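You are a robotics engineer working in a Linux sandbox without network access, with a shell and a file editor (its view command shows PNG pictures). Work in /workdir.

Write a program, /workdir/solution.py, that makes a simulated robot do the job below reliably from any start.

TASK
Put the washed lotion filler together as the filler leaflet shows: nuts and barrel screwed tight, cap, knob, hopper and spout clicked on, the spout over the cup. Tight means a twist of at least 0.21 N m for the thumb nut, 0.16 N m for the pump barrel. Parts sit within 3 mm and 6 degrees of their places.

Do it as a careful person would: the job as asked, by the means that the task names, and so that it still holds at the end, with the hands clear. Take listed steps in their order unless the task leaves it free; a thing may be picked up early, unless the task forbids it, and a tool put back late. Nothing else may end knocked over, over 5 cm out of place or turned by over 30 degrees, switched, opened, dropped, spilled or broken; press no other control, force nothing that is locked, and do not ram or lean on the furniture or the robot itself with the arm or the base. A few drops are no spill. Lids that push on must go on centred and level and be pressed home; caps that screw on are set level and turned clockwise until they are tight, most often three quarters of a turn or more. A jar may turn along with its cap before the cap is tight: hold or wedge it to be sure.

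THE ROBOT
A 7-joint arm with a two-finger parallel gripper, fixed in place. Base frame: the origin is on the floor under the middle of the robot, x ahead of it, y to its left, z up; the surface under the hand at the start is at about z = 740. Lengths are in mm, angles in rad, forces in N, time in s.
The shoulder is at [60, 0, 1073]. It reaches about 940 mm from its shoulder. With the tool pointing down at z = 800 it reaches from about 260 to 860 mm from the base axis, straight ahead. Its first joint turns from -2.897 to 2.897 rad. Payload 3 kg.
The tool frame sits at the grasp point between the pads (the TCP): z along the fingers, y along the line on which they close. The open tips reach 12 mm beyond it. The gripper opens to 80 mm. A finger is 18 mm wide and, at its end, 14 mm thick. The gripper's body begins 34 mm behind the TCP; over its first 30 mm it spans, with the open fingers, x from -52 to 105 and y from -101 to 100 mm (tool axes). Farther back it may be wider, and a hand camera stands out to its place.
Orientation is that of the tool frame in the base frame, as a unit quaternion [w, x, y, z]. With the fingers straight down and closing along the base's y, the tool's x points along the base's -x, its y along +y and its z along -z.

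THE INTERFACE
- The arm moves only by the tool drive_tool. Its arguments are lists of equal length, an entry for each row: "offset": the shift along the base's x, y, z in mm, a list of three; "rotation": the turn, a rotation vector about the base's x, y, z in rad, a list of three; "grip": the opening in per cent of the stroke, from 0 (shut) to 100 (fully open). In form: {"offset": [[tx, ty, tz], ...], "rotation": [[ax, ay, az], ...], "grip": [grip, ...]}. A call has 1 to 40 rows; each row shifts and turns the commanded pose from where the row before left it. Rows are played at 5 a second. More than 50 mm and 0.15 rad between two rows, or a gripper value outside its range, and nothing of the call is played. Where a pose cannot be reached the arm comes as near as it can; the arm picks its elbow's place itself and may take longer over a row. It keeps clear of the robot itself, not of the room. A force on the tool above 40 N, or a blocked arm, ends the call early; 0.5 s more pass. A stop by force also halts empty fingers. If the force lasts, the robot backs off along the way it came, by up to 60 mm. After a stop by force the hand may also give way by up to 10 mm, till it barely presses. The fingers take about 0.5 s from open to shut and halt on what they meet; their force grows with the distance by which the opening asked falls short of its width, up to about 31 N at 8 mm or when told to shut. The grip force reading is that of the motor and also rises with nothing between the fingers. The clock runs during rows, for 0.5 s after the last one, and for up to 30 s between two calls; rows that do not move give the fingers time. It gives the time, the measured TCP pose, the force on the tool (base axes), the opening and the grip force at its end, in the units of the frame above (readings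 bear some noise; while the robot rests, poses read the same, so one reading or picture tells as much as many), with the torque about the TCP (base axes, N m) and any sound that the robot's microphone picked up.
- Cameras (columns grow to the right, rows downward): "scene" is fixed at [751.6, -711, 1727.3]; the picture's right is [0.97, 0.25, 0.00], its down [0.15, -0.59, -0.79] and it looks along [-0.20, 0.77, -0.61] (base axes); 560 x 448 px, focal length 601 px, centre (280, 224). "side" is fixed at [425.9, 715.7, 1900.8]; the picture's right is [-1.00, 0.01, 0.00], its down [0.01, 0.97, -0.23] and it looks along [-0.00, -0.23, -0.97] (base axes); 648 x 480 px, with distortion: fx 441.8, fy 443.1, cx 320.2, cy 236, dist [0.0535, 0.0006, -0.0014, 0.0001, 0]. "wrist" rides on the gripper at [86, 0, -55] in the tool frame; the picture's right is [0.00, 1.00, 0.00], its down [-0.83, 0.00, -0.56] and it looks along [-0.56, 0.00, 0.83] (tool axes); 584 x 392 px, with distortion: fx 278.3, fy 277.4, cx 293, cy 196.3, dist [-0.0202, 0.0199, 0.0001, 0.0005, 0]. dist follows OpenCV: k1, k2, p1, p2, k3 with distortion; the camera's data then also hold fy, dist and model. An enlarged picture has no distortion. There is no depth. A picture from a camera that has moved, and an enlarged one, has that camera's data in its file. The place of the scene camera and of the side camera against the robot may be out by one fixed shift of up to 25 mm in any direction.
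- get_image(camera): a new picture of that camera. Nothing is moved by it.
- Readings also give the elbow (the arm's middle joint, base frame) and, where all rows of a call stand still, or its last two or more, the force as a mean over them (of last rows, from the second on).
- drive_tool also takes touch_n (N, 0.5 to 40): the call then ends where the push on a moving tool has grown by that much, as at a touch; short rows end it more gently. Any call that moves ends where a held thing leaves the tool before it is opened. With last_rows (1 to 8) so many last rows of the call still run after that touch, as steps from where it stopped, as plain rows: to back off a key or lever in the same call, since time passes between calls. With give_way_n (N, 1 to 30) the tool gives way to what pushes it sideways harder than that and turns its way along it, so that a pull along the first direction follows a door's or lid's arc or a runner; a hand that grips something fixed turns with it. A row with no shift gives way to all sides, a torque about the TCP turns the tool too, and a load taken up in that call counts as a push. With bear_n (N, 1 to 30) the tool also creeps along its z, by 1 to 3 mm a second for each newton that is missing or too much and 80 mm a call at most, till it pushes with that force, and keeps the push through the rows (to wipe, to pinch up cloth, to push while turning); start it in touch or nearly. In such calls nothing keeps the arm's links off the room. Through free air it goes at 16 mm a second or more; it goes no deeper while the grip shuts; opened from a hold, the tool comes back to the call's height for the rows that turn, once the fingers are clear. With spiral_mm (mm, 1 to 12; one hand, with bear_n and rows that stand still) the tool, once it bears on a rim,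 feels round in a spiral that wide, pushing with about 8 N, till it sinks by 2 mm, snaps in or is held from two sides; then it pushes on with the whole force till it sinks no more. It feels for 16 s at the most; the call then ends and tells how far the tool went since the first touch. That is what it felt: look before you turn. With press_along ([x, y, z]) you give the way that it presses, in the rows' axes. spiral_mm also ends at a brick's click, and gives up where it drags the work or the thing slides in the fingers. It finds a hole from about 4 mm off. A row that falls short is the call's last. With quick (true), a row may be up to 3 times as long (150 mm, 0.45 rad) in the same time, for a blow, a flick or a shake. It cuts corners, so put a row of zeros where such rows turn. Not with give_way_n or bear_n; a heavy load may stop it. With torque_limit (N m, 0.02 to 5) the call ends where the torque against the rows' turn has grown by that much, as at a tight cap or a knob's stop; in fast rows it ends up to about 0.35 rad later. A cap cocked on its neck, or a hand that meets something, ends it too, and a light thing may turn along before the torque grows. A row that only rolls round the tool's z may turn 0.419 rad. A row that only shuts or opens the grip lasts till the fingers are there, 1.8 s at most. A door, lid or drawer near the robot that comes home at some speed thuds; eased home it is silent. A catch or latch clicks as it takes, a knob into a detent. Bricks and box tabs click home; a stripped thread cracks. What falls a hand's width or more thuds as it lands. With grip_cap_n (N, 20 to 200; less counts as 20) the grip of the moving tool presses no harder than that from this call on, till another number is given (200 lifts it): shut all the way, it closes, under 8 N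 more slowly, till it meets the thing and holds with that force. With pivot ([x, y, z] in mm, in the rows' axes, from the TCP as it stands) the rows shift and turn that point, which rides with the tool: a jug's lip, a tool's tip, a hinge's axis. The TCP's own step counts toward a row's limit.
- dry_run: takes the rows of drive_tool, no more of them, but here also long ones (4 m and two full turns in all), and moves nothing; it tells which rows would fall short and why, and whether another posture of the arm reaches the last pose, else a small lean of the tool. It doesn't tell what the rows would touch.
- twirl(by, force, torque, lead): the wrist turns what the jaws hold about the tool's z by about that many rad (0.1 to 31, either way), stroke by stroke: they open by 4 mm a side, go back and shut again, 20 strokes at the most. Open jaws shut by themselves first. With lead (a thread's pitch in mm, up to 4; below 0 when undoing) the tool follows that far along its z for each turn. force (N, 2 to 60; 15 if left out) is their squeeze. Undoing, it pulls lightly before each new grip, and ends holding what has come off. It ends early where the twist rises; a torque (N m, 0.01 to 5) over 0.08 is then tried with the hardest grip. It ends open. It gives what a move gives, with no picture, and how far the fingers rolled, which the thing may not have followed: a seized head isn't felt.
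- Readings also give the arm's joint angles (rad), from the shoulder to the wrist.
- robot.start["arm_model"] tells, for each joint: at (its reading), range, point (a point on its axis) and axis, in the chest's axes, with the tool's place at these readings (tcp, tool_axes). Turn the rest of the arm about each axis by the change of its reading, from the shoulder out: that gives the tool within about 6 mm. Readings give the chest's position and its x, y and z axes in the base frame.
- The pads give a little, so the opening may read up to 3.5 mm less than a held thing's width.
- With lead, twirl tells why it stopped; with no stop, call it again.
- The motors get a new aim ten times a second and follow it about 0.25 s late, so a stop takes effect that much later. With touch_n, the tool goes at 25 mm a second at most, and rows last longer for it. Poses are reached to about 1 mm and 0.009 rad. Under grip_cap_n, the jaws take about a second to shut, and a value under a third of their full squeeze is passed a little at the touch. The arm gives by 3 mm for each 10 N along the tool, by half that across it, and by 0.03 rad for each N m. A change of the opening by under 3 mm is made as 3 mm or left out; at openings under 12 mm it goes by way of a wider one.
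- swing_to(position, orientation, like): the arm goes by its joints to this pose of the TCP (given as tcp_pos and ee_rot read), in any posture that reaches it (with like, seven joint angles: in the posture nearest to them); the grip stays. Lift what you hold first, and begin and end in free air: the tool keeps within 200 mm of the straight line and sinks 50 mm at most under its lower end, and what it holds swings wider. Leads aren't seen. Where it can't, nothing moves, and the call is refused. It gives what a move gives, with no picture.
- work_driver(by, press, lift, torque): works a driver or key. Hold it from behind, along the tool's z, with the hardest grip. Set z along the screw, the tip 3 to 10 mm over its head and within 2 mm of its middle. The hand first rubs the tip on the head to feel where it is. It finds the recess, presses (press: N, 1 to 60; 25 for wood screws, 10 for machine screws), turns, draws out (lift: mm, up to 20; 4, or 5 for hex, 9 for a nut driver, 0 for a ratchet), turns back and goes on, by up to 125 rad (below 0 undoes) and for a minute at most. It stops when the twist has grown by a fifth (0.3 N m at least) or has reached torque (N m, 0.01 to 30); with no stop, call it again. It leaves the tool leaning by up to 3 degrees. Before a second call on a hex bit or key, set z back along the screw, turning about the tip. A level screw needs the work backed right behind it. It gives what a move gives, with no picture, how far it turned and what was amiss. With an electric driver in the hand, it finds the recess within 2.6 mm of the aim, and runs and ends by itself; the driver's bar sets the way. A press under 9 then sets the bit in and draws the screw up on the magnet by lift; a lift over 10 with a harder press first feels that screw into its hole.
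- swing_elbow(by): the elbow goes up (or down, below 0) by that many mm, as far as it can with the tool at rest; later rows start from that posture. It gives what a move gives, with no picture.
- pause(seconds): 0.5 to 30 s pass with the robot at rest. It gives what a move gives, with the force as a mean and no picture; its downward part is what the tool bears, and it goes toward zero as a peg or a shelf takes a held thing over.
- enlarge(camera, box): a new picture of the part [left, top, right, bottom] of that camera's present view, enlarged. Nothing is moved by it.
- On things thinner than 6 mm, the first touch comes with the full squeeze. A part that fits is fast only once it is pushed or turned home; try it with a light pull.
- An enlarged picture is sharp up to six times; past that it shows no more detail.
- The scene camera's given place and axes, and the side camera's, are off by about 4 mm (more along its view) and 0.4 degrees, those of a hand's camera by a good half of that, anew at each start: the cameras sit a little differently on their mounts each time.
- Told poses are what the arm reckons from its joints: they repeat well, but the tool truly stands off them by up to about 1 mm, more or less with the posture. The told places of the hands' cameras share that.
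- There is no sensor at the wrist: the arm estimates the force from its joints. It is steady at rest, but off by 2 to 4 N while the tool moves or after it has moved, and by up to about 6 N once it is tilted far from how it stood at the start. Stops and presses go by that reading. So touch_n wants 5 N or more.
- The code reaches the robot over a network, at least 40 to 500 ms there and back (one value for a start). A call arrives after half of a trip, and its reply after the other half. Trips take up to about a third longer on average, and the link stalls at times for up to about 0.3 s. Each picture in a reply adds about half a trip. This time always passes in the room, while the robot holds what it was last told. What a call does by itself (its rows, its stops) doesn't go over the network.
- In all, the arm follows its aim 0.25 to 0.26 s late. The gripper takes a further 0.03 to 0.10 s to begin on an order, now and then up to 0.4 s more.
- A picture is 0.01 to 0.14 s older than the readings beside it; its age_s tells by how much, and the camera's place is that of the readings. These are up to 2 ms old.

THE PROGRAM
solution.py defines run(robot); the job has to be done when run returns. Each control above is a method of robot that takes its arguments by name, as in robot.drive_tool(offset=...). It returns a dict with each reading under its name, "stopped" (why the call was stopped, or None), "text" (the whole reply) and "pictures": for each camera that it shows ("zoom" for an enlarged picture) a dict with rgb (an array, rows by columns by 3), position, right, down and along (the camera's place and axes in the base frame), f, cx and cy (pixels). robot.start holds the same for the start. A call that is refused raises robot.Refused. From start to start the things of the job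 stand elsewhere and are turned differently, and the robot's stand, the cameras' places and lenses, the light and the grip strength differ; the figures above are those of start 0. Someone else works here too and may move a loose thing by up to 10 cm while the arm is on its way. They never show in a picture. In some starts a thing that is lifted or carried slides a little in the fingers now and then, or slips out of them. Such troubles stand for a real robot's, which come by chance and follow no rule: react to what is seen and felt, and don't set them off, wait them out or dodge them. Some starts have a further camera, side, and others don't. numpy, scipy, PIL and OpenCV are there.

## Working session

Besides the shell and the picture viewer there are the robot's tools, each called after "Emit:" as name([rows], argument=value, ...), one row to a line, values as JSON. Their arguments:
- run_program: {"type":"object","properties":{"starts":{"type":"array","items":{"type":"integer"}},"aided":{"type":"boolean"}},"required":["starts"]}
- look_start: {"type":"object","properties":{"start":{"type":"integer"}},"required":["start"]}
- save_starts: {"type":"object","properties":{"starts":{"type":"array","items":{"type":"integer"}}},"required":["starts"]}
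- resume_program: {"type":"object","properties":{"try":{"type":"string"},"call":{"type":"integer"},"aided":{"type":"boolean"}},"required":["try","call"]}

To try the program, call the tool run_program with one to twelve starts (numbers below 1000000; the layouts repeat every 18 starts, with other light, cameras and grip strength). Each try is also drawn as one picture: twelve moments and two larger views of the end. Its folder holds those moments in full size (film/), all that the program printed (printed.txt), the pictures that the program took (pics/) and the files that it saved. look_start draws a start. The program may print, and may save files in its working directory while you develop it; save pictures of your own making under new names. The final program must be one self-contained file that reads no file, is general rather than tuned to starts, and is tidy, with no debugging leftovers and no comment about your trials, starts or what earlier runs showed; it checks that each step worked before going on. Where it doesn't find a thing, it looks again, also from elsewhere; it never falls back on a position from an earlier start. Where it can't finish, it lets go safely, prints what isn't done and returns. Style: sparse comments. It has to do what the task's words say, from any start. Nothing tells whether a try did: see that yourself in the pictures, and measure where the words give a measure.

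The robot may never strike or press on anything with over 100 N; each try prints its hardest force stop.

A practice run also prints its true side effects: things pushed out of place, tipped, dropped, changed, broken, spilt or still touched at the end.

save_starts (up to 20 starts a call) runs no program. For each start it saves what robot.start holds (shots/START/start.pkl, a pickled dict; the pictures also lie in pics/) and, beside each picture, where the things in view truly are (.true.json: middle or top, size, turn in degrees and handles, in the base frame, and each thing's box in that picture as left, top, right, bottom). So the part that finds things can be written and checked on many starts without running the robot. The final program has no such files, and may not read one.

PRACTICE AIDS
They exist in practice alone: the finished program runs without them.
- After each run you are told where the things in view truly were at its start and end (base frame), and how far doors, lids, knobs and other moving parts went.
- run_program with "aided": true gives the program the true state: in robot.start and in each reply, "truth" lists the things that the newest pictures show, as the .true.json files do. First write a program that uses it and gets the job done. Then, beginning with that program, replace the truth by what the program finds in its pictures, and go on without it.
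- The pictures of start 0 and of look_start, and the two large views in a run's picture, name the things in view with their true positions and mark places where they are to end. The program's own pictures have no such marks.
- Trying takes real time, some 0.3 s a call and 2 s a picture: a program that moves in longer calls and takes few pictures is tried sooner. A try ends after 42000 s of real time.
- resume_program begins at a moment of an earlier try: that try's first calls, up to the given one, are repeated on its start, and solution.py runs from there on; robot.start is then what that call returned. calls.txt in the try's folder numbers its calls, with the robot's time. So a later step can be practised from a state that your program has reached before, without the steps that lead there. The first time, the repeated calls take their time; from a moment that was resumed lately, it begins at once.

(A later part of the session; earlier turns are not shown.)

```bash
cd /workdir && cat src/60_plan.py
```

```text
# ---------------------------------------------------------------- room to move

ROOMY = 25.0


class Boxes:
    def __init__(self, rows):
        low, high = (np.array([row[k] for row in rows], float) for k in (0, 1))
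        self.middle, self.half = (low + high) / 2, (high - low) / 2
        self.axes = rot([EY * (row[2] if len(row) > 2 else 0.0) for row in rows])
        signs = np.array(list(itertools.product((-1, 1), repeat=3)))
        self.corners = (self.middle[:, None] + (signs * self.half[:, None]) @ self.axes.swapaxes(1, 2)).reshape(-1, 3)
        self.low, self.high = self.corners.min(axis=0) - ROOMY, self.corners.max(axis=0) + ROOMY

    def distance(self, points):
        points = points[np.all((points > self.low) & (points < self.high), axis=1)]
        d = np.abs((points[None] - self.middle[:, None]) @ self.axes) - self.half[:, None]
        return float((np.linalg.norm(np.maximum(d, 0), axis=2) + np.minimum(d.max(axis=2), 0)).min(initial=ROOMY))


HAND_BOXES = Boxes(HAND)


@functools.lru_cache(None)
def finger_boxes(opening, solid=False):
    """Both fingers at an opening; if solid, with the gap between them filled."""
    rows = [((a[0], 0 if solid else a[1] + opening / 2, a[2]), (b[0], b[1] + opening / 2, b[2])) for a, b in FINGER]
    return Boxes(rows + [((a[0], -b[1], a[2]), (b[0], -a[1], b[2])) for a, b in rows])


# ---------------------------------------------------------------- holds

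TOP_LEANS = (0, -0.25, 0.25, -0.45, 0.45, -0.6, 0.6)
SIDE_LEANS = tuple(side * lean for lean in (0.72, 0.82, 0.95, 1.1, 1.3, 1.57, 1.85) for side in (1, -1))
# Width between the pads and height of the grasp point, for holds from the top and from the side.
TOP = {"block": (50, 22), "valve": (12, 30.5), "gasket": (50, 9), "cover": (50, 13), "nut": (29.4, 15), "barrel": (38, 86),
       "piston": (10, 128), "cap": (45, 18), "collar": (24, 18), "knob": (32, 21), "cup": (52, 19), "hopper": (58, 102),
       "lid": (18, 28)}
SIDE = {"valve": [(12, 21)], "nut": [(29.4, 11)], "barrel": [(38, 62), (38, 45), (38, 78)], "piston": [(10, 40)],
        "cap": [(45, 9)], "collar": [(24, 8)], "knob": [(32, 17.5)], "cup": [(52, 11)], "hopper": [(58, 70), (58, 88)],
        "lid": [(18, 22)], "spout": [(24, 19)]}


class Hold:
    """The tool's pose in a part's frame, the width between the pads there, and the opening to come and go with."""

    def __init__(self, T, width, opening, merit):
        self.T, self.width, self.opening, self.merit = T, width, opening, merit


def top_holds(kind, along=0.0):
    width, height = TOP[kind]
    for lean, spin in itertools.product(TOP_LEANS, (0, np.pi) if kind == "cover" else (0,)):
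        tips = 12 * np.cos(lean) + 9 * abs(np.sin(lean))
        yield pose([along, 0, height - 12 + tips], fingers_down(spin, lean)), width


def fitting(kind, candidates, merit=1.0):
    """Those of the candidate holds that the hand can take without meeting the part itself."""
    found = []
    for T, width in candidates:
        skin = apply(inv(T), SHAPES[kind].skin)
        swept = np.vstack([skin + EZ * back for back in range(0, 61, 12)])
        if HAND_BOXES.distance(swept) > 3 and finger_boxes(width).distance(skin) > -1.5:
            found += [Hold(T, width, width + extra, merit * share) for extra, share in ((12, 1.0), (7, 0.7), (4.5, 0.4))
                      if finger_boxes(width + extra).distance(swept) > 1.5]
    return found


@functools.lru_cache(None)
def holds(kind):
    """All the ways to hold a part, but for turns that leave it looking the same; straight from the top first."""
    found = fitting(kind, top_holds(kind)) if kind in TOP else []
    for along in {"block": (-18, 18), "cover": (-18, 18), "gasket": (-25, 25, -45, 45, -65, 65)}.get(kind, ()):
        found += fitting(kind, top_holds(kind, along), 0.65 - abs(along) / 200)
    spins = 0.1 + np.r_[np.arange(12) * np.pi / 6, -0.2, np.pi - 0.2] if kind == "spout" else (0,)
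    for rank, (width, height) in enumerate(SIDE.get(kind, ())):
        back = 6.0 if width < 35 else 0.0
        found += fitting(kind, [(backed(pose(EZ * height, fingers_down(spin, lean)), back), width)
                                for lean in SIDE_LEANS for spin in spins], 0.9 - 0.1 * rank)
    if kind == "spout":
        found += fitting(kind, [(pose([0, y, 59], fingers_down(spin, lean)), 9) for y in (-30, -50)
                                for spin in (-np.pi / 2, np.pi / 2) for lean in TOP_LEANS], 0.45)
    return found


def spins_of(kind, T):
    """The turns about its own axis that leave a part looking the same; the first has its y level."""
    count = SYMMETRY[kind]
    first = np.arctan2(T[2, 1], T[2, 0]) if count > 2 else 0.0
    return np.array([pose(R=rot(EZ * (first + 2 * np.pi * k / count))) for k in range(count)])


def ease(tools):
    """From 1 for fingers straight down to 0 for poses that put the hand into the table."""
    tilt = np.arccos(np.clip(-tools[..., 2, 2], -1, 1))
    lowest = (tools[..., 2, :3] @ HAND_BOXES.corners.T).min(axis=-1) + tools[..., 2, 3]
    return (1 - 0.45 * tilt) * (1 - 0.6 * np.abs(tools[..., 2, 1])) * (tilt < 1.4) * (lowest > TABLE + 6)


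class Site:
    """A place where a part is taken or left.

    The part enters it at the height rise and is let go at the height rest: once it touches, or else
    in the air if it is to fall. The pose is in the frame of the target, if there is one.
    """

    def __init__(self, local, target=None, rise=10.0, rest=0.0, fall=False):
        self.local, self.target, self.rise, self.rest, self.fall = local, target, rise, rest, fall

    def at(self, scene, height=0.0):
        return shifted(scene.places[self.target] @ self.local if self.target else self.local, EZ * height)


class Planner:
    """Chooses holds and ways that have room."""

    def __init__(self, arm, scene):
        self.arm, self.chain, self.scene = arm, arm.chain, scene
        self.shunned = []

    def room(self, tools, joints, opening, skip=(), target=None, load=None, solid=False):
        """The clearance of the hand (with the arm and the load) and that of the fingers at each tool pose."""
        scene, fingers = self.scene, finger_boxes(round(opening), solid)
        points = np.vstack([scene.cloud(name for name in scene.places if name not in (*skip, target)), scene.fence])
        low, high = tools[:, :3, 3].min(axis=0), tools[:, :3, 3].max(axis=0)
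        close = points[np.all((points > low - 260) & (points < high + 260), axis=1)]
        known, links = scene.cloud([target]), self.chain.links(joints)
        result = np.zeros((2, len(tools)))
        for k, tool in enumerate(tools):
            local, aimed = apply(inv(tool), close), apply(inv(tool), known)
            hand = min(HAND_BOXES.distance(local), 3 * HAND_BOXES.distance(aimed), apply(tool, HAND_BOXES.corners)[:, 2].min() - TRAY)
            for a, b, radius in links:
                a, b = a[k], b[k]
                lowest = min(a[2], b[2]) - radius - 8
                tall = points[points[:, 2] > lowest - ROOMY]
                t = np.clip((tall - a) @ (b - a) / max((b - a) @ (b - a), 1e-6), 0, 1)[:, None]
                hand = min(hand, lowest - TRAY, np.linalg.norm(tall - a - t * (b - a), axis=1).min(initial=999) - radius - 8)
            if load is not None:
                shape, T = load[0], tool @ load[1]
                inner = apply(inv(T), np.vstack([close, known]))
                inner = inner[np.all(np.abs(inner - shape.middle) < np.ptp(shape.skin, axis=0) / 2 + ROOMY, axis=1)]
                hand = min(hand, shape.distance(inner).min() if len(inner) else ROOMY, apply(T, shape.skin)[:, 2].min() - TRAY)
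            tips = apply(tool, fingers.corners)
            result[:, k] = hand, min(fingers.distance(np.vstack([local, aimed])), 3 * (tips[:, 2] - scene.floor(tips)).min())
        return result

    def rate(self, tools, opening, skip=(), target=None, rises=(), backs=(), watch=None, load=None):
        """The merit of each tool pose with the poses above and behind it that lead there, 0 if it won't do."""
        tools = np.array(tools)
        merit = ease(tools)
        chosen = np.flatnonzero(merit)
        if not len(chosen):
            return merit
        ways = np.array([[t] + [shifted(t, EZ * d) for d in rises] + [backed(t, d) for d in backs] for t in tools[chosen]])
        joints, reach = self.chain.solve(ways.reshape(-1, 4, 4))
        joints, reach = joints.reshape(len(ways), -1, 7), reach.reshape(len(ways), -1).min(axis=1)
        for k, way, q, slack in zip(chosen, ways, joints, reach):
            hand, fingers = self.room(way, q, opening, skip, target, load).min(axis=1) if slack > 0 else (0, 0)
            if hand < 3 or fingers < 0.8:
                merit[k] = 0
                continue
            merit[k] *= min(hand / 15, 1) * min(0.2 + fingers / 5, 1) * min(0.3 + 2 * slack, 1) * (1 - 0.02 * abs(q[0, 6]))
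            if watch is not None:
                merit[k] *= 0.3 + 0.7 * self.scene.visible(watch, (way[-1] @ self.arm.mount)[:3, 3], skip)
            for bad in self.shunned:
                between = inv(bad) @ way[0]
                if np.linalg.norm(between[:3, 3]) < 12 and np.linalg.norm(rotvec(between[:3, :3])) < 0.35:
                    merit[k] *= 0.4
        return merit

    def grade(self, name, site, hold):
        """The merit of a hold at a site, and the part's best turn about its axis for it."""
        T = site.at(self.scene, site.rest)
        spins = spins_of(kind_of(name), T)
        merit = self.rate(T @ spins @ hold.T, hold.opening, [name], site.target, (site.rise - site.rest + 20,), (25, 50, 75),
                          apply(T, shape_of(name).edges[::5, :3]))
        return merit.max(), spins[np.argmax(merit)]

    def stopovers(self, name, seat):
        """Sites where a part can be left for a new hold."""
        kind, sites = kind_of(name), []
        for pattern in () if kind in STRIPS else patterns(kind, True) + patterns(kind, False)[:1]:
            up = pattern.rest[2, 2]
            if abs(up) < 0.9 or (up > 0 and kind != "spout"):
                radius = np.linalg.norm(apply(pattern.rest, SHAPES[kind].skin)[:, :2], axis=1).max()
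                spot = self.scene.free_spot(name, radius)
                sites += [Site(pose(spot, rot(EZ * k * np.pi / 6)) @ pattern.rest) for k in range(1 if up > 0.9 else 12)]
        if kind == "spout" and seat:
            sites += [Site(turned(seat.local, EZ * k * np.pi / 6), seat.target, seat.rise, seat.rest + 2, fall=True)
                      for k in (-1, 1, 2, 3, 4, 5, 6, 7)]
        return sites

    def next_move(self, name, seat):
        """The next move of a part towards its seat, or without a seat to any free place, and the merit of the whole way."""
        kind, here = kind_of(name), Site(self.scene.places[name], rise=15.0)
        options = holds(kind)
        grade = functools.lru_cache(None)(lambda site, hold: self.grade(name, site, hold))

        @functools.lru_cache(None)
        def bounds(site):
            T = site.at(self.scene, site.rest)
            return ease(T @ spins_of(kind, T)[:, None] @ np.array([hold.T for hold in options])).max(axis=0)

        @functools.lru_cache(None)
        def link(known, other):
            best, bound = (0.0, None), bounds(known) * bounds(other) * [hold.merit for hold in options]
            for k in np.argsort(-bound, kind="stable"):
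                if 0.8 * bound[k] <= best[0] + 0.01:
                    break
                merit = options[k].merit * grade(known, options[k])[0]
                if merit * bounds(other)[k] > best[0]:
                    best = max(best, (merit * grade(other, options[k])[0], options[k]), key=lambda pair: pair[0])
            return best

        merit, goal = link(here, seat)[0] if seat else 0.0, seat
        sites = self.stopovers(name, seat) if merit < 0.1 else []
        onward = {site: link(seat, site)[0] if seat else 0.3 + site.local[2, 2] for site in sites}
        for _ in range(2):
            for site in sorted(sites, key=onward.get, reverse=True):
                if 0.5 * onward[site] > merit and 0.5 * link(here, site)[0] > merit:
                    merit, goal = 0.5 * min(link(here, site)[0], onward[site]), site
            if merit > 0.03:
                break
            last = sorted(sites, key=onward.get)[-3:]
            onward = {site: 0.5 * max(min(link(other, site)[0], onward[other]) for other in last) for site in sites}
        hold = link(here, goal)[1] if merit else None
        log('plan', name, f'merit {merit:.2f}', 'seat' if goal is seat else f'via {goal.target} ' + show(goal.at(self.scene)), hold and (hold.T[:3, 3], round(float(np.arccos(-hold.T[2, 2])), 2), hold.opening - hold.width))  #dev
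        return merit, hold and (hold, grade(here, hold)[1], goal, grade(goal, hold)[1])

    def obstacles(self, name, site, movable):
        """The fewest of the movable parts that keep the hand from a good hold on a part at a site."""
        T, options = site.at(self.scene, site.rest), holds(kind_of(name))
        opening = options[0].opening
        tools = np.array([T @ spin @ hold.T for hold in options if hold.opening == opening for spin in spins_of(kind_of(name), T)])
        tools = tools[np.argsort(-ease(tools))[:80]]
        near = [other for other in movable if other != name and np.linalg.norm(self.scene.places[other][:2, 3] - T[:2, 3]) < 260]
        free, *singly = (self.rate(tools, opening, {name, *near} - {kept}, site.target, backs=(25, 50, 75)) for kept in [None] + near)
        blocks = np.reshape(singly, (len(near), len(tools))) < 0.45 * free
        return list(itertools.compress(near, blocks[:, np.argmax(free * 0.3 ** blocks.sum(axis=0))]))

    def route(self, goal, opening, load):
        """The lowest way across, from above the tool to above the goal, that has room."""
        chain, start = self.chain, self.arm.tool
        first, last = chain.angles(start, self.arm.joints), chain.angles(goal, chain.solve(goal[None])[0][0])
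        a, b = start[:3, 3], goal[:3, 3]
        span = np.linalg.norm((b - a)[:2])
        t = np.linspace(0, 1, int(max(span / 15, np.abs(last - first).max() / 0.1)) + 3)[:, None]
        bulge = np.abs(np.sin(np.pi * t)) ** 0.6
        line = (a + t * (b - a)) * [1, 1, 0]
        radius = np.linalg.norm(line, axis=1, keepdims=True)
        way = np.tile(np.eye(4), (len(t), 1, 1))
        lowest = max(a[2], b[2], TABLE + 165 if load is None and span > 60 else 0)
        for height in np.arange(lowest, max(lowest + 1, 1200), 20):
            for upright, pull in ((0, 0), (0, 40), (1, 0), (1, 50), (1, 120)):
                way[:, :3, 3] = unit(line) * np.maximum(radius - pull * bulge, min(radius[0], radius[-1], 430)) + EZ * height
                angles = first + t * (last - first)
                azimuth = chain.azimuth(way)[:, None]
                angles[:, :1] += azimuth - azimuth[0] - t * (azimuth[-1] - azimuth[0])
                angles[:, 1:] *= 1 - upright * bulge
                way[:, :3, :3] = Rotation.from_euler("ZYX", angles).as_matrix() @ FLIP
                joints, reach = chain.solve(way)
                if reach[1:-1].min() > -0.06 and np.abs(np.diff(joints, axis=0)).max() < 0.45:
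                    if self.room(way, joints, opening, load=load, solid=True).min() > 17:
                        return way
                    break
        raise Failed("there is no way with room")
```

```bash
cd /workdir && cat src/70_work.py src/80_job.py
```

```text
# ---------------------------------------------------------------- handling

PARTS = ("base", "tray 1", "tray 2", "cover", "gasket", "block", "lid", "knob", "hopper", "barrel", "piston", "cap",
         "valve 1", "valve 2", "nut 1", "nut 2", "spout", "collar", "cup")
AROUND = np.vstack([np.eye(3), -np.eye(3)])


class Worker:
    def __init__(self, robot):
        self.arm, self.scene = Arm(robot), Scene()
        self.planner = Planner(self.arm, self.scene)
        self.built = []
        self.held = self.hold = self.grip = self.origin = None

    @property
    def load(self):
        return (shape_of(self.held), self.grip) if self.held else None

    # ------------------------------------------------------------ moving

    def check_grip(self):
        if self.held and self.arm.opening < self.hold.width - 5:
            name, self.held = self.held, None
            raise Failed(f"the {name} slipped out of the fingers")

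    def move(self, path, speed=160.0, **options):
        arm = self.arm
        stopped = arm.follow(path, speed, **options)
        self.check_grip()
        if stopped:
            raise Failed(f"the arm stopped on its way: {stopped}")
        if np.linalg.norm(arm.miss(arm.aim)[0]) > 4:
            log('  SHORT', arm.miss(arm.aim), arm.joints, arm.reading['text'][-300:])  #dev
            arm.aim = arm.tool

    def travel(self, goal, opening=None):
        """Up, across and gently down. The fingers open or shut only on the way across."""
        arm = self.arm
        opening = arm.asked if opening is None else opening
        way = self.planner.route(goal, max(opening, arm.opening), self.load)
        if way[0, 2, 3] > arm.aim[2, 3] + 1:
            self.move(way[:1], rest=0)
        arm.asked = opening
        self.move(way[1:])
        if way[-1, 2, 3] > goal[2, 3] + 1:
            self.move([goal], 25.0, touch_n=15)
        shift, turn = arm.miss(goal)
        log('travel', goal[:3, 3], 'top', round(way[0, 2, 3]), 'miss', np.linalg.norm([shift, turn], axis=1) * [1, 100], 'dq', np.abs(arm.joints - arm.chain.solve(goal[None])[0][0]).max().round(2))  #dev
        if np.linalg.norm(shift) > 5 or np.linalg.norm(turn) > 0.05:
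            self.planner.shunned.append(goal)
            raise Failed("the arm did not get where it was to go")

    def stand_clear(self):
        """Raise the empty hand well above the parts, and bring the elbow back up."""
        arm = self.arm
        azimuth = bearing(arm.tool[:3, 3])
        self.travel(pose(heading(azimuth) * 560 + EZ * (TABLE + 340), fingers_down(azimuth)))
        posture = arm.chain.solve(arm.tool[None])[0][0]
        if np.abs(posture - arm.joints).max() > 0.15:
            arm.call("swing_to", position=arm.reading["tcp_pos"], orientation=arm.reading["ee_rot"], like=posture.tolist())

    # ------------------------------------------------------------ looking

    def picture(self, points, margin=8.0):
        view = self.arm.picture((points[:, None] + margin * AROUND).reshape(-1, 3))
        view.loads = [self.load] if self.held else []
        return view

    def station(self, azimuth):
        self.travel(pose(heading(azimuth) * 660 + EZ * (TABLE + 360), fingers_down(azimuth + np.pi / 2, -0.6)), 80)

    def calibrate(self):
        arm = self.arm
        for azimuth in (0.4, 0.0, 0.8):
            self.station(azimuth)
            views = []
            for opening in (80, 55, 30):
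                arm.grip(opening)
                views.append(arm.picture(apply(arm.tool, pad_shape(opening + 16).edges[:, None, :3] + 8 * AROUND).reshape(-1, 3)))
            score = calibrate(arm.mount, views)
            log('calibrated', (inv(arm.told) @ arm.mount)[:3, 3], f'{score:.2f}')  #dev
            if score > 0.5:
                return
            arm.mount[:] = arm.told
        raise Failed("the camera does not see the finger pads")

    def survey(self, shift=0.0):
        """Look over the whole table from above and find every loose part that is not where it was."""
        scene, views = self.scene, []
        azimuths = np.radians(np.linspace(-45, 100, 12) + shift)
        for azimuth in azimuths[::1 if bearing(self.arm.tool[:3, 3]) < azimuths.mean() else -1]:
            self.station(azimuth)
            views.append(self.arm.picture(box=np.tile(self.arm.lens.size, 2) * [0.175, 0.175, 0.825, 0.825]))
        if self.built and scene.locate("base", scene.places["base"], views).score < 0.55:
            old = {name: scene.places.pop(name) for name in ["base"] + self.built}
            scene.find(["base"], views)
            change = scene.places.get("base", old["base"]) @ inv(old["base"])
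            scene.places.update({name: change @ T for name, T in old.items()})
        stray = []
        for name in PARTS:
            if name not in scene.places:
                stray.append(name)
            elif name not in self.built and name not in FIXTURES and not (name == "base" and self.built):
                fit = scene.locate(name, scene.places[name], views)
                scene.places[name] = fit.T
                stray += [name] * int(fit.score < 0.65)
        missing = scene.find(stray, views)
        log('survey: stray', stray if len(stray) < 9 else len(stray), 'missing', missing, *[f'{n} {show(scene.places[n])}' for n in stray if n in scene.places and len(stray) < 9])  #dev
        return missing

    def sight(self, name, views):
        """Fit a loose part again from close by."""
        old = self.scene.places[name]
        fit = self.scene.locate(name, old, views)
        T = fit.T
        if SYMMETRY[kind_of(name)] > 2 and T[:3, 2] @ old[:3, 2] > 0:
            T = pose(T[:3, 3], rot(swing(old[:3, 2], T[:3, 2])) @ old[:3, :3])
        log('  sight', name, show(T), 'moved', T[:3, 3] - old[:3, 3], f'score {fit.score:.2f} seen {fit.seen:.2f}'); record('fit', name, T, views)  #dev
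        if fit.score < 0.58:
            raise Failed(f"the {name} is not where it was")
        self.scene.places[name] = T
        change = inv(old) @ T
        return np.linalg.norm(change[:3, 3]) < 8 and np.linalg.norm(rotvec(change[:3, :3])) < 0.2

    def weigh_up(self):
        """Measure how the held part sits in the fingers, where it may have slid."""
        shape = shape_of(self.held)
        view = self.picture(apply(self.arm.tool @ self.grip, shape.skin), 12)
        view.loads, tool = [], view.tool

        def fit_from(slide, tip, slack):
            T = shifted(turned(tool @ self.grip, tool[:3, 1] * tip, tool[:3, 3]), -EZ * slide)
            return fit_shape(shape, T, [view], slack, axes=tool[:3, :3], centre=tool[:3, 3])

        fit = fit_from(0, 0, (2, 1, 1, 0.01, 0.04, 0.01))
        if fit.score < 0.72:
            others = [fit_from(slide, tip, (3, 1, 3, 0.02, 0.1, 0.02)) for slide in (0, 4, 8, 13) for tip in (0, -0.12, 0.12, -0.3, 0.3)]
            fit = max([fit] + [other for other in others if other.score > fit.score + 0.03], key=lambda fit: fit.score)
        change = inv(tool) @ fit.T @ inv(self.grip)
        log('  in hand', self.held, change[:3, 3], rotvec(change[:3, :3]) * 100, f'score {fit.score:.2f} seen {fit.seen:.2f}'); record('hand', self.held, fit.T, [view])  #dev
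        if fit.score < 0.45:
            raise Failed(f"the {self.held} does not sit in the fingers as it should")
        self.grip = inv(tool) @ fit.T

    def aim_at(self, site, spin):
        """Hold the part beside its seat so that the camera sees where it enters, and measure the target there."""
        arm, scene, target = self.arm, self.scene, site.target
        shape, T, wide = shape_of(target), scene.places[target], self.held in STRIPS
        entries = apply(site.at(scene, site.rise), [(x, 0, 0) for x in ((-STUD_X, STUD_X) if wide else (0,))])
        radius = 14 if wide else min(shape_of(self.held).skin[:, 0].max(), 27) + 6
        tool = site.at(scene, site.rise) @ spin @ inv(self.grip)
        side = unit(tool[:3, 1] * [1, 1, 0])
        offsets = np.array([x * np.cross(side, EZ) + y * side + z * EZ for x in (0, -30, 30) for y in (0, -45, 45) for z in (20, 50)])
        merit = self.planner.rate([shifted(tool, d) for d in offsets], arm.opening, load=self.load)
        for k in np.flatnonzero(merit):
            view = arm.preview(shifted(tool, offsets[k]))
            view.loads = [self.load]
            trace = Trace(view, shape, T, scene.others(target, *FIXTURES))
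            near = np.linalg.norm(apply(T, trace.points)[:, None] - entries, axis=2) < radius + 6
            merit[k] = merit[k] ** 0.3 * (np.sqrt(trace.weight @ near).sum() + 0.01) / (1 + np.linalg.norm(offsets[k]) / 200)
        if not merit.any():
            raise Failed(f"there is no room to look at the {target}")
        self.travel(shifted(tool, offsets[np.argmax(merit)]))
        views = [self.picture(entries, radius + 12)]
        fit = fit_shape(shape, T, views, (2, 2, 0.1, 0, 0, 0.01 * wide), scene.others(target, *FIXTURES))
        log('  target', target, offsets[np.argmax(merit)], 'moved', fit.T[:3, 3] - T[:3, 3], f'yaw {np.degrees(bearing(fit.T[:3, 0])):.2f} score {fit.score:.2f} seen {fit.seen:.2f}'); record('fit', target, fit.T, views)  #dev
        if fit.score < 0.5:
            raise Failed(f"the {target} is not where it was")
        scene.places[target] = fit.T

    # ------------------------------------------------------------ taking and leaving

    def take(self, name, hold, spin):
        """Grip a loose part; tells False if it lies so differently that the hold has to be chosen anew."""
        arm, scene = self.arm, self.scene
        views = []
        for back in (75, 34):
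            near = backed(scene.places[name] @ spin @ hold.T, back)
            self.move([near], 25.0, touch_n=12) if views else self.travel(near, hold.opening)
            views.append(self.picture(scene.cloud([name])))
            if not self.sight(name, views):
                self.move([backed(arm.aim, 75 - back)])
                return False
        T = scene.places[name] @ spin
        tool = T @ hold.T
        arm.trim(backed(tool, 28), tool[:3, 2], tool[:3, 1] if name in STRIPS else tool[:3, 2])
        arm.lower(28, 10, tool[:3, 2])
        if np.linalg.norm(arm.miss(tool)[0]) > 3:
            self.planner.shunned.append(tool)
            arm.unload()
            self.move([backed(tool, 75)], 60.0)
            raise Failed(f"the fingers met something beside the {name}")
        arm.grip(0)
        off = apply(inv(arm.tool), tool[:3, 3])
        log('  gripped', name, arm.opening, arm.reading['grasp_force'], 'off', off, arm.force)  #dev
        if not -4.5 < arm.opening - hold.width < 2:
            arm.grip(hold.opening)
            self.move([backed(tool, 75)], 60.0)
            raise Failed(f"the fingers shut to {arm.opening:.0f} mm on the {name}")
        self.held, self.hold, self.grip = name, hold, shifted(inv(hold.T), off * [1, 0, 1])
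        self.origin = scene.places.pop(name) @ spin
        return True

    def let_go(self):
        arm = self.arm
        arm.unload()
        self.scene.places[self.held] = arm.tool @ self.grip
        self.held = None
        arm.grip(self.hold.opening)
        self.move([backed(arm.aim, 75)], 60.0)

    def sink(self, site, spin):
        """Lower the held part into a site by feel; tells whether it got there."""
        arm = self.arm

        def gap():
            self.check_grip()
            return (arm.tool @ self.grip)[2, 3] - site.at(self.scene, site.rest)[2, 3]

        tool = site.at(self.scene, site.rise + 4) @ spin @ inv(self.grip)
        arm.trim(tool, idle=unit(tool[:3, 1] * [1, 1, 0]) if self.held in STRIPS else EZ)
        for attempt, touch in enumerate((7, 12, 12)):
            if attempt == 2 and site.target:
                arm.rows([], rest=3, bear_n=9, spiral_mm=3)
                arm.aim = arm.tool
            if not arm.lower(gap() - 4 * (not site.fall), touch) and not site.fall:
                arm.lower(gap() + 3, touch, step=1.5)
            log(f'  sink gap {gap():.2f}', 'off', (arm.tool @ self.grip)[:2, 3] - site.at(self.scene)[:2, 3], arm.force)  #dev
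            if gap() < 1.6:
                return True
        arm.unload()
        self.move([shifted(arm.aim, EZ * (site.rise - site.rest - gap() + 15))], 40.0)
        return False

    def set_down(self, site, spin):
        """Bring the held part to rest in a site, still in the fingers."""
        for _ in range(3):
            if site.target:
                self.aim_at(site, spin)
                self.move([site.at(self.scene, site.rise + 20) @ spin @ inv(self.grip)], 50.0)
            else:
                self.travel(site.at(self.scene, site.rise + 20) @ spin @ inv(self.grip))
            self.weigh_up()
            if self.sink(site, spin):
                return
        raise Failed(f"the {self.held} does not go in")

    def drag_near(self, name):
        """Pull a strip that lies out of reach closer by its near end."""
        arm, T = self.arm, self.scene.places[name]
        end = -np.sign(T[:3, 0] @ T[:3, 3])
        options = [(hold, spin) for along in (60, 85, 100) for side in (1, -1) for hold in fitting(name, top_holds(name, side * along))
                   for spin in spins_of(name, T) if (spin @ hold.T)[0, 3] * end > 0]
        merit = [hold.merit * self.planner.rate([T @ spin @ hold.T], hold.opening, [name], backs=(35, 75))[0] for hold, spin in options]
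        if not max(merit):
            raise Failed(f"there is no hold on the {name}")
        if self.take(name, *options[int(np.argmax(merit))]):
            self.move([shifted(arm.aim, EZ * 7)], 20.0)
            self.move([shifted(arm.aim, unit(T[:3, 0] * [1, 1, 0]) * end * 70)], 25.0, touch_n=14)
            arm.lower(10, 7, step=1.5)
            self.let_go()

    # ------------------------------------------------------------ fastening

    def press(self, most):
        """Push down bit by bit until a snap is heard; tells the force that was reached."""
        arm = self.arm
        arm.rows([], rest=3)
        start, top, force = arm.force, arm.tool[2, 3], np.zeros(3)
        inward = -unit(arm.tool[:3, 3] * [1, 1, 0])
        for _ in range(24):
            if "snap" in arm.heard or force[2] > most or top - arm.tool[2, 3] > 4:
                break
            stopped = arm.rows([-1.2 * EZ + 0.28 * force * [1, 1, 0] + 0.36 * inward * (force[2] > 1.5)], rest=2)
            force = arm.force - start
            if stopped:
                break
        log(f'  pressed {top - arm.tool[2, 3]:.1f}', force, repr(arm.heard))  #dev
        arm.unload()
        return force[2]

    def push_home(self, name, seat, height, opening):
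        """Press a part down with the fingertips."""
        arm, point = self.arm, apply(seat.at(self.scene), EZ * height)
        tools = [pose(point - R @ [9 * np.sign(lean), 0, 12], R) for lean in (0, -0.7, 0.7, -0.85, 0.85)
                 for R in (fingers_down(yaw, lean) for yaw in np.arange(24) * np.pi / 12)]
        own = apply(self.scene.places[name], shape_of(name).skin)
        own = own[own[:, 2] > point[2] + 8]
        tools = [shifted(tool, EZ * 4) for tool in tools if HAND_BOXES.distance(apply(inv(tool), own)) > 4
                 and finger_boxes(opening).distance(apply(inv(tool), own)) > 1]
        merit = self.planner.rate(tools, opening, [name], seat.target, rises=(8,), backs=(30, 60))
        if not merit.any():
            raise Failed(f"there is no room to press the {name}")
        tool = tools[int(np.argmax(merit))]
        self.travel(backed(tool, 60), opening)
        self.move([shifted(tool, EZ * 6)], 25.0, touch_n=12)
        arm.trim(shifted(tool, EZ * 2))
        arm.lower(10, 6, step=1.5)
        log(f'  tips touch {arm.tool[2, 3] - tool[2, 3] + 4:.1f}', tool[:3, 2])  #dev
        force = self.press(32)
        self.move([shifted(arm.aim, EZ * 5), backed(shifted(arm.aim, EZ * 5), 60)], 60.0)
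        if "snap" not in arm.heard and force < 28:
            self.planner.shunned.append(tool)
            raise Failed(f"the {name} did not click")

    def screw_tight(self, name, seat, pitch, torque):
        """Turn a part in strokes, within the widest sector in which the hand has room, until it is tight."""
        arm, hold = self.arm, holds(kind_of(name))[0]
        opening, bottom = hold.width + 16, seat.at(self.scene)[:3, 3]
        centre = np.r_[bottom[:2], self.scene.places[name][2, 3] + hold.T[2, 3]]
        yaws = bearing(bottom) - arm.chain.range[6].mean() - np.arange(-2.4, 2.41, 0.1)
        tools = [pose(centre, fingers_down(yaw)) for yaw in yaws]
        free = self.planner.rate(tools, opening, [name], seat.target, rises=(bottom[2] - self.scene.places[name][2, 3],), backs=(40,)) > 0.25
        runs = [list(run) for good, run in itertools.groupby(range(len(yaws)), free.__getitem__) if good]
        sector = max(runs, key=len, default=[])
        if len(sector) < 7:
            raise Failed(f"there is no room to turn the {name}")
        spare = max(len(sector) - 19, 2) // 2
        first, stroke = tools[sector[spare]], yaws[sector[spare]] - yaws[sector[-1 - spare]]
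        log('  sector', len(sector), 'stroke', round(stroke, 2))  #dev
        self.travel(backed(first, 45), opening)
        arm.trim(backed(first, 28))
        if arm.lower(28, 10):
            raise Failed(f"the fingers met something beside the {name}")
        rolled = 0.0
        while rolled < 2 * np.pi * (seat.rest / pitch + 2.5):
            q0 = arm.joints[6]  #dev
            stopped = arm.call("twirl", by=stroke, force=15, torque=torque, lead=pitch)
            rolled += float(arm.reading.get("fingers rolled", 0.0))
            log(f'  twirl rolled {rolled:.1f} dq7 {arm.joints[6] - q0:.2f}', arm.tool[:3, 3] - centre, arm.reading.get('strokes'))  #dev
            if stopped:
                break
            arm.asked = opening
            down = min(rolled * pitch / (2 * np.pi), centre[2] - hold.T[2, 3] - bottom[2] + 0.5)
            self.move([shifted(first, -EZ * down)])
        arm.asked = opening
        self.move([backed(arm.tool, 75)], 60.0)
        if not stopped or "twist" not in stopped:
            raise Failed(f"the {name} did not come tight: {stopped}")
        self.scene.places[name] = seat.at(self.scene)
# ---------------------------------------------------------------- the job

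class Step:
    """A step of the leaflet. A thread is its pitch and the twist to reach; a click, the height and opening to press at."""

    def __init__(self, name, target, offset, rise, rest=0.0, fall=False, thread=None, click=None):
        self.name, self.seat, self.thread, self.click = name, Site(pose(offset), target, rise, rest, fall), thread, click


STEPS = [
    Step("block", "base", (0, ROW_Y, PLATE), 65),
    Step("valve 1", "block", (-PORT_X, 0, 12), 16),
    Step("valve 2", "block", (PORT_X, 0, 12), 16),
    Step("gasket", "base", (0, ROW_Y, 39), 37, 4, fall=True),
    Step("cover", "base", (0, ROW_Y, 43.1), 33),
    Step("nut 1", "base", (-STUD_X, ROW_Y, 53.4), 22, 7.2, thread=(1.25, 0.3)),
    Step("nut 2", "base", (STUD_X, ROW_Y, 53.4), 22, 7.2, thread=(1.25, 0.3)),
    Step("barrel", "cover", (0, 0, 10.4), 12.5, 6, thread=(3.0, 0.25)),
    Step("piston", "barrel", (0, 0, 11.6), 84),
    Step("cap", "piston", (0, 0, 71), 64, 16, fall=True, click=(18, 16)),
    Step("collar", "piston", (0, 0, 89), 46),
    Step("knob", "piston", (0, 0, 120.8), 14.5, 1.2, click=(27, 0)),
    Step("cup", "base", (*RING, PLATE), 4),
    Step("spout", "cover", (PORT_X, 0, 10.4), 16.5, 1.3, click=(31, 12)),
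    Step("hopper", "cover", (-PORT_X, 0, 10.4), 12.5, 1.3, click=(110, 44)),
    Step("lid", "hopper", (0, 0, 103), 7.5),
]


class Job(Worker):
    def get_ready(self):
        self.calibrate()
        for shift in (0, 6, -6):
            missing = self.survey(shift)
            if not missing:
                return self.scene.furnish()
        raise Failed(f"not to be seen: {', '.join(missing)}")

    def carry(self, name, hold, spin, site, turn):
        """Take a part to a site and leave it in the fingers there; tells False if it has to be planned anew."""
        if not self.take(name, hold, spin):
            return False
        self.move([shifted(self.arm.aim, EZ * 35)], 40.0)
        self.weigh_up()
        self.arm.heard = ""
        self.set_down(site, turn)
        return True

    def make_room(self, name, sites):
        """Put aside one loose part that is in the hand's way at one of the sites; tells whether there was one."""
        movable = [step.name for step in STEPS if step.name in self.scene.places and step.name not in self.built]
        for site in sites:
            for other in self.planner.obstacles(name, site, [part for part in movable if part not in STRIPS]):
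                merit, move = self.planner.next_move(other, None)
                if merit > 0.02:
                    if self.carry(other, *move):
                        self.let_go()
                    return True
        return False

    def bring(self, step):
        """Take the part to its seat, by way of other places where it needs a new hold."""
        name, arm = step.name, self.arm
        for _ in range(9):
            if np.abs(arm.chain.solve(arm.tool[None])[0][0] - arm.joints).max() > 0.25:
                self.stand_clear()
            merit, move = self.planner.next_move(name, step.seat)
            if merit < 0.04 and self.make_room(name, [Site(self.scene.places[name]), step.seat]):
                continue
            if not move and name in STRIPS:
                self.drag_near(name)
            elif not move:
                raise Failed(f"there is no hold on the {name}")
            elif self.carry(name, *move):
                hold, _, site, _ = move
                if site is not step.seat:
                    self.let_go()
                    continue
                if step.click and not site.fall and np.linalg.norm(hold.T[:2, 3]) < 10:
                    self.press(27)
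                self.built.append(name)
                return self.let_go()
        raise Failed(f"the {name} cannot be brought to its seat")

    def confirm(self, step, height):
        """See that the part sits at about that height over its seat."""
        name, scene = step.name, self.scene
        shape, seat = shape_of(name), step.seat.at(scene, height)
        views = [self.picture(apply(seat, shape.skin))]
        fit = fit_shape(shape, seat, views, (0.7, 0.7, 1.5, 0.01, 0.01, 0.03), scene.others(name, *FIXTURES), centre=seat[:3, 3])
        off = inv(seat) @ fit.T
        log('  confirm', name, off[:3, 3], np.degrees(rotvec(off[:3, :3])), f'score {fit.score:.2f} seen {fit.seen:.2f}'); record('fit', name, fit.T, views); tell(kind_of(name))  #dev
        if fit.score < 0.45 or np.linalg.norm(off[:3, 3]) > 3 or np.linalg.norm(rotvec(off[:3, :3])) > 0.08:
            self.built.remove(name)
            raise Failed(f"the {name} does not sit in its place")
        scene.places[name] = pose([*fit.T[:2, 3], seat[2, 3]], seat[:3, :3])

    def install(self, step):
        name, seat = step.name, step.seat
        if name not in self.built:
            self.bring(step)
            self.confirm(step, seat.rest if step.thread else 0.0)
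        if step.thread:
            self.screw_tight(name, seat, *step.thread)
            self.confirm(step, 0.0)
        if step.click and "snap" not in self.arm.heard:
            self.push_home(name, seat, *step.click)

    def recover(self):
        """Put down what is in the fingers, and look the table over again."""
        arm = self.arm
        arm.unload()
        if self.held:
            self.set_down(Site(self.origin, rise=20.0), np.eye(4))
            self.let_go()
        self.stand_clear()
        self.survey()

    def carry_out(self, step):
        for attempt in range(6):
            try:
                if attempt:
                    self.recover()
                if step.name not in self.scene.places:
                    raise Failed(f"the {step.name} is not to be seen")
                return self.install(step)
            except Failed as why:
                print(f"{step.name}: {why}")
                if ONCE: raise  #dev
        raise Failed(f"gave up on the {step.name}")


def run(robot):
    job, left = Job(robot), list(STEPS)
    try:
        job.get_ready()
        while left:
            job.carry_out(left[0])
            left.pop(0)
        job.stand_clear()
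    except Failed as why:
        print(f"Stopped: {why}. Not done: {', '.join(step.name for step in left)}.")
```

```bash
cd /workdir && ls dev && cat dev/build.py dev/p.sh dev/sub.py && cat dev/harness.py 2>/dev/null; cat dev/dv.py
```

```text
build.py
c2.py
collect.py
diag.py
dims.py
dv.py
findtest.py
handfit.py
harness.py
job.py
layouts.py
lib1.py
lib2.py
mkscenes.py
mounts.pkl
mounts2.pkl
p.sh
plantest.py
scenes.pkl
sheet.py
sub.py
x0.py
x1.py
x2.py
x3.py
x4.py
"""python3 dev/build.py final | devfile [run=FOLDER step=NAME once=1 stop=NAME]"""
import sys,glob,pickle,base64,zlib,os,re
os.chdir('/workdir')
opt=dict(a.split('=',1) for a in sys.argv[2:])
src=[open(f).read() for f in sorted(glob.glob('src/*.py'))]
text='\n\n'.join(s.rstrip('\n')+'\n' for s in src)
if sys.argv[1]=='final':
    text=''.join(l for l in text.splitlines(True) if not l.rstrip().endswith('#dev'))
else:
    state=None
    if 'run' in opt:
        state=pickle.load(open(f'runs/{opt["run"]}/marks.pkl','rb'))[opt['step']]
        print('resume try',opt['run'],'call',pickle.loads(zlib.decompress(state))['call'])
    text+='\n\nSTATE=%r\n'%(base64.b64encode(state) if state else None)
    text+=open('dev/harness.py').read()+f'\nONCE={int(opt.get("once",0))}; STOP={opt.get("stop")!r}\n'+open(f'dev/{sys.argv[1]}.py').read()
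open('solution.py','w').write(text)
compile(text,'solution.py','exec'); print(len(text.splitlines()),'lines')
#!/bin/bash
# print a run's log compactly: p.sh run [from-pattern] [to-pattern]
sed 's/the force on the tool changed by as much.*/TOUCH/; s/ft_force/F/; s/ft_torque/M/; s/  */ /g; s/\[ /[/g' /workdir/runs/$1/log.txt | cut -c1-${W:-200} | sed -n "/${2:-.}/,/${3:-ZZZZ}/p"
def sub(path,a,b,cnt=1):
    path='/workdir/src/'+path; s=open(path).read(); assert a in s,(path,a); open(path,'w').write(s.replace(a,b,cnt))
def between(path,a,b,new):
    path='/workdir/src/'+path; s=open(path).read(); i=s.index(a); j=s.index(b,i+1) if b else len(s); open(path,'w').write(s[:i]+new+s[j:])

import pickle,base64,zlib,sys,time,json,io,traceback
np.set_printoptions(precision=2,suppress=True,linewidth=200)
STATE=pickle.loads(zlib.decompress(base64.b64decode(STATE))) if STATE else None
NAMES={'filler base':'base','valve block':'block','check valve':'valve','port cover':'cover','thumb nut':'nut','pump barrel':'barrel','barrel cap':'cap','dose collar':'collar','plunger knob':'knob','drip cup':'cup','hopper lid':'lid'}
class Tap:
    def __init__(self,robot):
        self.r=robot; self.n=STATE['call'] if STATE else 0; self.Refused=robot.Refused; self.start=dict(robot.start); self.clock=0; self.truth=robot.start.get('truth')
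        if STATE:
            for k,v in STATE['start'].items(): self.start[k]=v
    def __getattr__(self,name):
        def f(**k):
            self.n+=1
            out=getattr(self.r,name)(**k)
            self.clock=out.get('clock',self.clock)
            if out.get('truth'): self.truth=out['truth']
            st=out.get('stopped') or ''
            if st and 'as much as was asked' not in st or 'heard' in out or name=='drive_tool' and set(out)-set(SKIP)-PLAIN or 'bear_n' in k:
                log('   >',name,{a:b for a,b in k.items() if a not in('offset','rotation','grip')},'|',' '.join(l for l in out['text'].split('\n') if l.split(':')[0] not in SKIP)[:420])
            return out
        return f
SKIP=('clock','tcp_pos','ee_rot','joint angles','elbow','chest position','chest axes','grasp_force','truth',"joints allow a turn about the tool's z of",'stops so far','ft_torque')
PLAIN={'stopped','text','ft_force','mean force','ft_torque','opening','pictures'}
LAG=False; VERBOSE=False; ONCE=False; TAP=None; MARKS={}; FITS=[]; LOG=open('log.txt','w'); say=print
def log(*a): say(f'[{TAP.n} {TAP.clock:.0f}s]',*a,file=LOG,flush=True)
def print(*a): log('!!',*a); say(f'[{TAP.n}]',*a)
def show(T):
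    return f'{T[:3,3]} z{T[:3,2]*100} yaw{np.degrees(bearing(T[:3,0])):.1f}'
def record(tag,name,T,views):
    FITS.append((tag,name,T.copy(),[(v.call,v.tool,v.mount.copy(),v.opening) for v in views]))
def mark(w,step):
    s=TAP.start; lens=s['pictures']['wrist']
    keep={k:s[k] for k in('arm_model','chest position','chest axes','tcp_pos')}
    keep['pictures']={'wrist':{**lens,'rgb':np.zeros(lens['rgb'].shape,np.uint8)}}
    plain=lambda o:{k:v for k,v in vars(o).items() if k not in('arm','scene','chain','robot','reading','planner','lens','hold')}
    MARKS[step]=zlib.compress(pickle.dumps(dict(call=TAP.n,step=step,start=keep,worker=plain(w),scene=plain(w.scene),arm=plain(w.arm),joints=w.arm.joints,tool=w.arm.tool)))
    log('== mark',step,f'cpu {time.process_time():.0f}'); dump()
def dump():
    pickle.dump(MARKS,open('marks.pkl','wb')); pickle.dump(FITS,open('fits.pkl','wb'))
def restore(w,robot):
    for k in('worker','scene','arm'): vars(w if k=='worker' else getattr(w,k)).update(STATE[k])
    w.arm.reading=robot.start
    if 'tcp_pos' not in robot.start: w.arm.rows([],rest=1)
def tell(*names):
    for t in TAP.truth or []:
        n=NAMES.get(t['name'],t['name'])
        if n in names: log('   truth',n,t['centre'],t['foot_top_z'],'yaw',t['yaw'],'tilt',t['tilt'],{k:v for k,v in t.items() if k not in('name','centre','size','yaw','tilt','foot_top_z','box')} or '')
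def keep_view(view,picture):
    view.call=TAP.n
    pickle.dump(dict(f=picture['f'],cx=picture['cx'],cy=picture['cy'],png=cv2.imencode('.jpg',view.rgb,[cv2.IMWRITE_JPEG_QUALITY,97,cv2.IMWRITE_JPEG_SAMPLING_FACTOR,cv2.IMWRITE_JPEG_SAMPLING_FACTOR_444])[1],tool=view.tool,mount=view.mount.copy(),opening=view.opening),open(f'v{TAP.n:04d}.pkl','wb'))
import sys,glob,pickle,json,os
sys.path.insert(0,'/workdir')
from mont import mont
for f in sorted(glob.glob('/workdir/src/*.py')): exec(compile(open(f).read(),f,'exec'))
np.set_printoptions(precision=2,suppress=True,linewidth=200)
def campose(p): return pose(p['position'],Rotation.from_matrix(np.array([p['right'],p['down'],p['along']]).T).as_matrix())
def load(run):
    d=pickle.load(open(f'/workdir/runs/{run}/data.pkl','rb')); s=d['start']
    told=inv(pose(s['tcp_pos'],Rotation.from_matrix(np.array(s['arm_model']['tool_axes']).T).as_matrix()))@campose(s['pictures']['wrist'])
    mount=told.copy(); V=[]
    for l in d['log']:
        v=View(l['pic'],campose(l['pic'])@inv(told),mount,l['opening']); v.tag=l['tag']; v.q=l['q']; V.append(v)
    return d,V,mount
def tpose(t):
    T=pose(t['centre'],rot(EZ*np.radians(t['yaw']))); T[2,3]=t['foot_top_z'][0]; return T
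def draw(view,items,k=1.0,others=(),crop=True,fingers=True):
    im=cv2.resize(view.rgb,None,fx=k,fy=k,interpolation=cv2.INTER_CUBIC); P=[]
    for shape,T in items:
        t=Trace(view,shape,T,others,fingers)
        for p in (t.pixels+0.5)*k-0.5: cv2.circle(im,(int(p[0]*16),int(p[1]*16)),14,(255,0,255),-1,cv2.LINE_AA,4); P.append(p)
    if crop and P:
        P=np.array(P); lo=np.maximum(P.min(0)-25,0).astype(int); hi=(P.max(0)+25).astype(int); im=im[lo[1]:hi[1],lo[0]:hi[0]]
    return np.ascontiguousarray(im)
def getview(run,call,tool=None,mount=None,opening=None):
    p=pickle.load(open(f'/workdir/runs/{run}/v{call:04d}.pkl','rb')); p['rgb']=cv2.imdecode(p['png'],1)
    v=View(p,p['tool'],p['mount'] if mount is None else mount,p['opening']); v.call=call; return v
def log(*a): pass
def record(*a): pass
def show(T): return f'{T[:3,3]} z{T[:3,2]*100} yaw{np.degrees(bearing(T[:3,0])):.1f}'
def fits(run): return pickle.load(open(f'/workdir/runs/{run}/fits.pkl','rb'))
def sheet(run,calls,out='/tmp/f.png',cols=3,k=1.0):
    F=fits(run); ims=[];lab=[]
    for c in calls:
        its=[f for f in F if any(v[0]==c for v in f[3])]
        if not its: print('no fit at',c); continue
        v=getview(run,*[v for v in its[-1][3] if v[0]==c][0]); last={f[1]:f[2] for f in its}
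        ims.append(draw(v,[(shape_of(n),T) for n,T in last.items()],k,crop=False)); lab.append(f'{c} '+' '.join(last))
    mont(ims,out,cols,1.0,lab)
def load2(run):
    d=pickle.load(open(f'/workdir/runs/{run}/data.pkl','rb')); mount=d['told'].copy()
    return d,{k:[getview(run,c,mount=mount) for c in v] for k,v in d['tags'].items()},mount
RUNS=sorted(os.path.basename(os.path.dirname(f)) for f in glob.glob('/workdir/runs/02[2-4]_*/data.pkl'))
NAMES={'filler base':'base','valve block':'block','check valve':'valve','port cover':'cover','thumb nut':'nut','pump barrel':'barrel','barrel cap':'cap','dose collar':'collar','plunger knob':'knob','drip cup':'cup','hopper lid':'lid'}
VERBOSE=False
def drawq(view,shape,T,k=1.0,others=()):
    im=cv2.resize(view.rgb,None,fx=k,fy=k,interpolation=cv2.INTER_CUBIC); t=Trace(view,shape,T,others)
    width=max(0.45*t.scale,1.1); t.search(2*width); q=(np.exp(-0.5*(t.found/width)**2)*np.minimum(t.trust/0.55,1)).max(1)
    P=(t.pixels+0.5)*k-0.5
    for p,a in zip(P,q): cv2.circle(im,(int(p[0]*16),int(p[1]*16)),22,(255,0,0) if a<.35 else (255,255,0) if a<.7 else (0,255,0),-1,cv2.LINE_AA,4)
    lo=np.maximum(P.min(0)-25,0).astype(int); hi=(P.max(0)+25).astype(int)
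    return np.ascontiguousarray(im[lo[1]:hi[1],lo[0]:hi[0]])
```

```bash
cd /workdir && cat dev/job.py dev/plantest.py dev/diag.py && python3 dev/build.py job once=1
```

```text
_init,_ready,_carry=Job.__init__,Job.get_ready,Job.carry_out
def ready(self):
    if STATE: restore(self,TAP.r)
    else: _ready(self)
def carry(self,step):
    names=[s.name for s in STEPS]
    if STATE and names.index(step.name)<names.index(STATE['step']): return
    mark(self,step.name)
    if step.name==STOP: raise Failed('dev stop')
    _carry(self,step)
Job.get_ready,Job.carry_out=ready,carry
_run=run
def run(robot):
    global TAP
    TAP=Tap(robot)
    try: _run(TAP)
    except Exception: log(traceback.format_exc()); raise
    finally: dump(); say('end',TAP.n,'calls',round(TAP.clock),'s, cpu',round(time.process_time()))
exec(open('/workdir/dev/dv.py').read())
import time
S=pickle.load(open('/workdir/dev/scenes.pkl','rb'))
class FakeArm: pass
def setup(run):
    arm=FakeArm(); arm.chain=Chain(S[run]['start']); arm.mount=S[run]['mount']; sc=Scene(); sc.places={k:v.copy() for k,v in S[run]['places'].items()}; sc.furnish()
    return arm,sc,Planner(arm,sc)
if __name__=='__main__':
  for run in sys.argv[1:] or S:
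    arm,sc,pl=setup(run); out=[]; t0=time.time()
    def log(tag,name,merit,where,hold): out.append(f'{name} {merit[6:]}'+('' if where=='seat' else ' port' if 'cover' in where else ' park')+(f' l{hold[1]}' if hold and hold[1] else '')+(f' op{hold[2]:.0f}' if hold and hold[2]<11 else '')+(f' x{hold[0][0]:.0f}' if hold and abs(hold[0][0])>10 else '')+(' tube' if hold and hold[0][1]<-20 else ''))
    job=Job.__new__(Job); job.arm,job.scene,job.planner,job.built=arm,sc,pl,[]
    def carry(name,hold,spin,site,turn): sc.places[name]=site.at(sc)@turn; return True
    job.carry=carry; job.let_go=lambda:0; job.stand_clear=lambda:0; job.press=lambda f:0; arm.tool=np.eye(4); arm.joints=0
    def drag(name): T=sc.places[name]; sc.places[name]=shifted(T,-np.sign(T[:3,0]@T[:3,3])*T[:3,0]*70); out.append('DRAG')
    job.drag_near=drag
    for st in STEPS:
        t=time.time()
        try: job.bring(st)
        except Failed as e: out.append('FAILED '+str(e)); job.built.append(st.name)
        if time.time()-t>8: out[-1]+=f' ({time.time()-t:.0f}s)'
        sc.places[st.name]=st.seat.at(sc)
    print(int(run.split('start')[1])%18,f'{time.time()-t0:.0f}s',' | '.join(o for o in out if not(o.split()[-1][:2]=='0.' and float(o.split()[-1])>0.3 or 'l0.25' in o and o[-5:]=='l0.25' and ' 0.7' in o)),flush=True)
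__name__='x'; exec(open('/workdir/dev/plantest.py').read())
def upto(run,name):
    arm,sc,pl=setup(run)
    for st in STEPS:
        if st.name==name: return arm,sc,pl,st
        sc.places[st.name]=st.seat.at(sc)
def diag(run,name,where='here',top=8,flt=lambda h:True):
    arm,sc,pl,st=upto(run,name); site=Site(sc.places[name],rise=15.) if where=='here' else st.seat; T=site.at(sc,site.rest); rows=[]
    for h in holds(kind_of(name)):
        if not flt(h): continue
        for s in spins_of(kind_of(name),T):
            t=T@s@h.T; e=ease(t)
            if not e: continue
            way=np.array([t,shifted(t,EZ*(site.rise-site.rest+20))]+[backed(t,d) for d in (25,50,75)]); q,r=arm.chain.solve(way); hand,f=pl.room(way,q,h.opening,name,site.target)
            R=h.T[:3,:3]; lean=np.arctan2(-R[2,0],-R[2,2]); lean=-lean if 0 else lean
            worst=min((HAND_BOXES.distance(apply(inv(t),sc.cloud([n]))),n) for n in sc.places if n!=name); fw=min((finger_boxes(round(h.opening)).distance(apply(inv(t),sc.cloud([n]))),n) for n in sc.places if n!=name)
            rows.append((min(hand.min()/3,f.min(),r.min()*30+1,3)+e,f'p{h.T[:3,3]} lean {lean:.2f} y{R[:,1]} op{h.opening-h.width:.0f} ease {e:.2f} reach {r.min():.2f} hand {hand.min():.0f} ({worst[1]} {worst[0]:.0f}) fing {f.min():.1f} ({fw[1]} {fw[0]:.0f})'))
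    print(run,name,where,show(T),len(rows))
    for r in sorted(rows,key=lambda r:-r[0])[:top]: print('   ',r[1])
1860 lines
```

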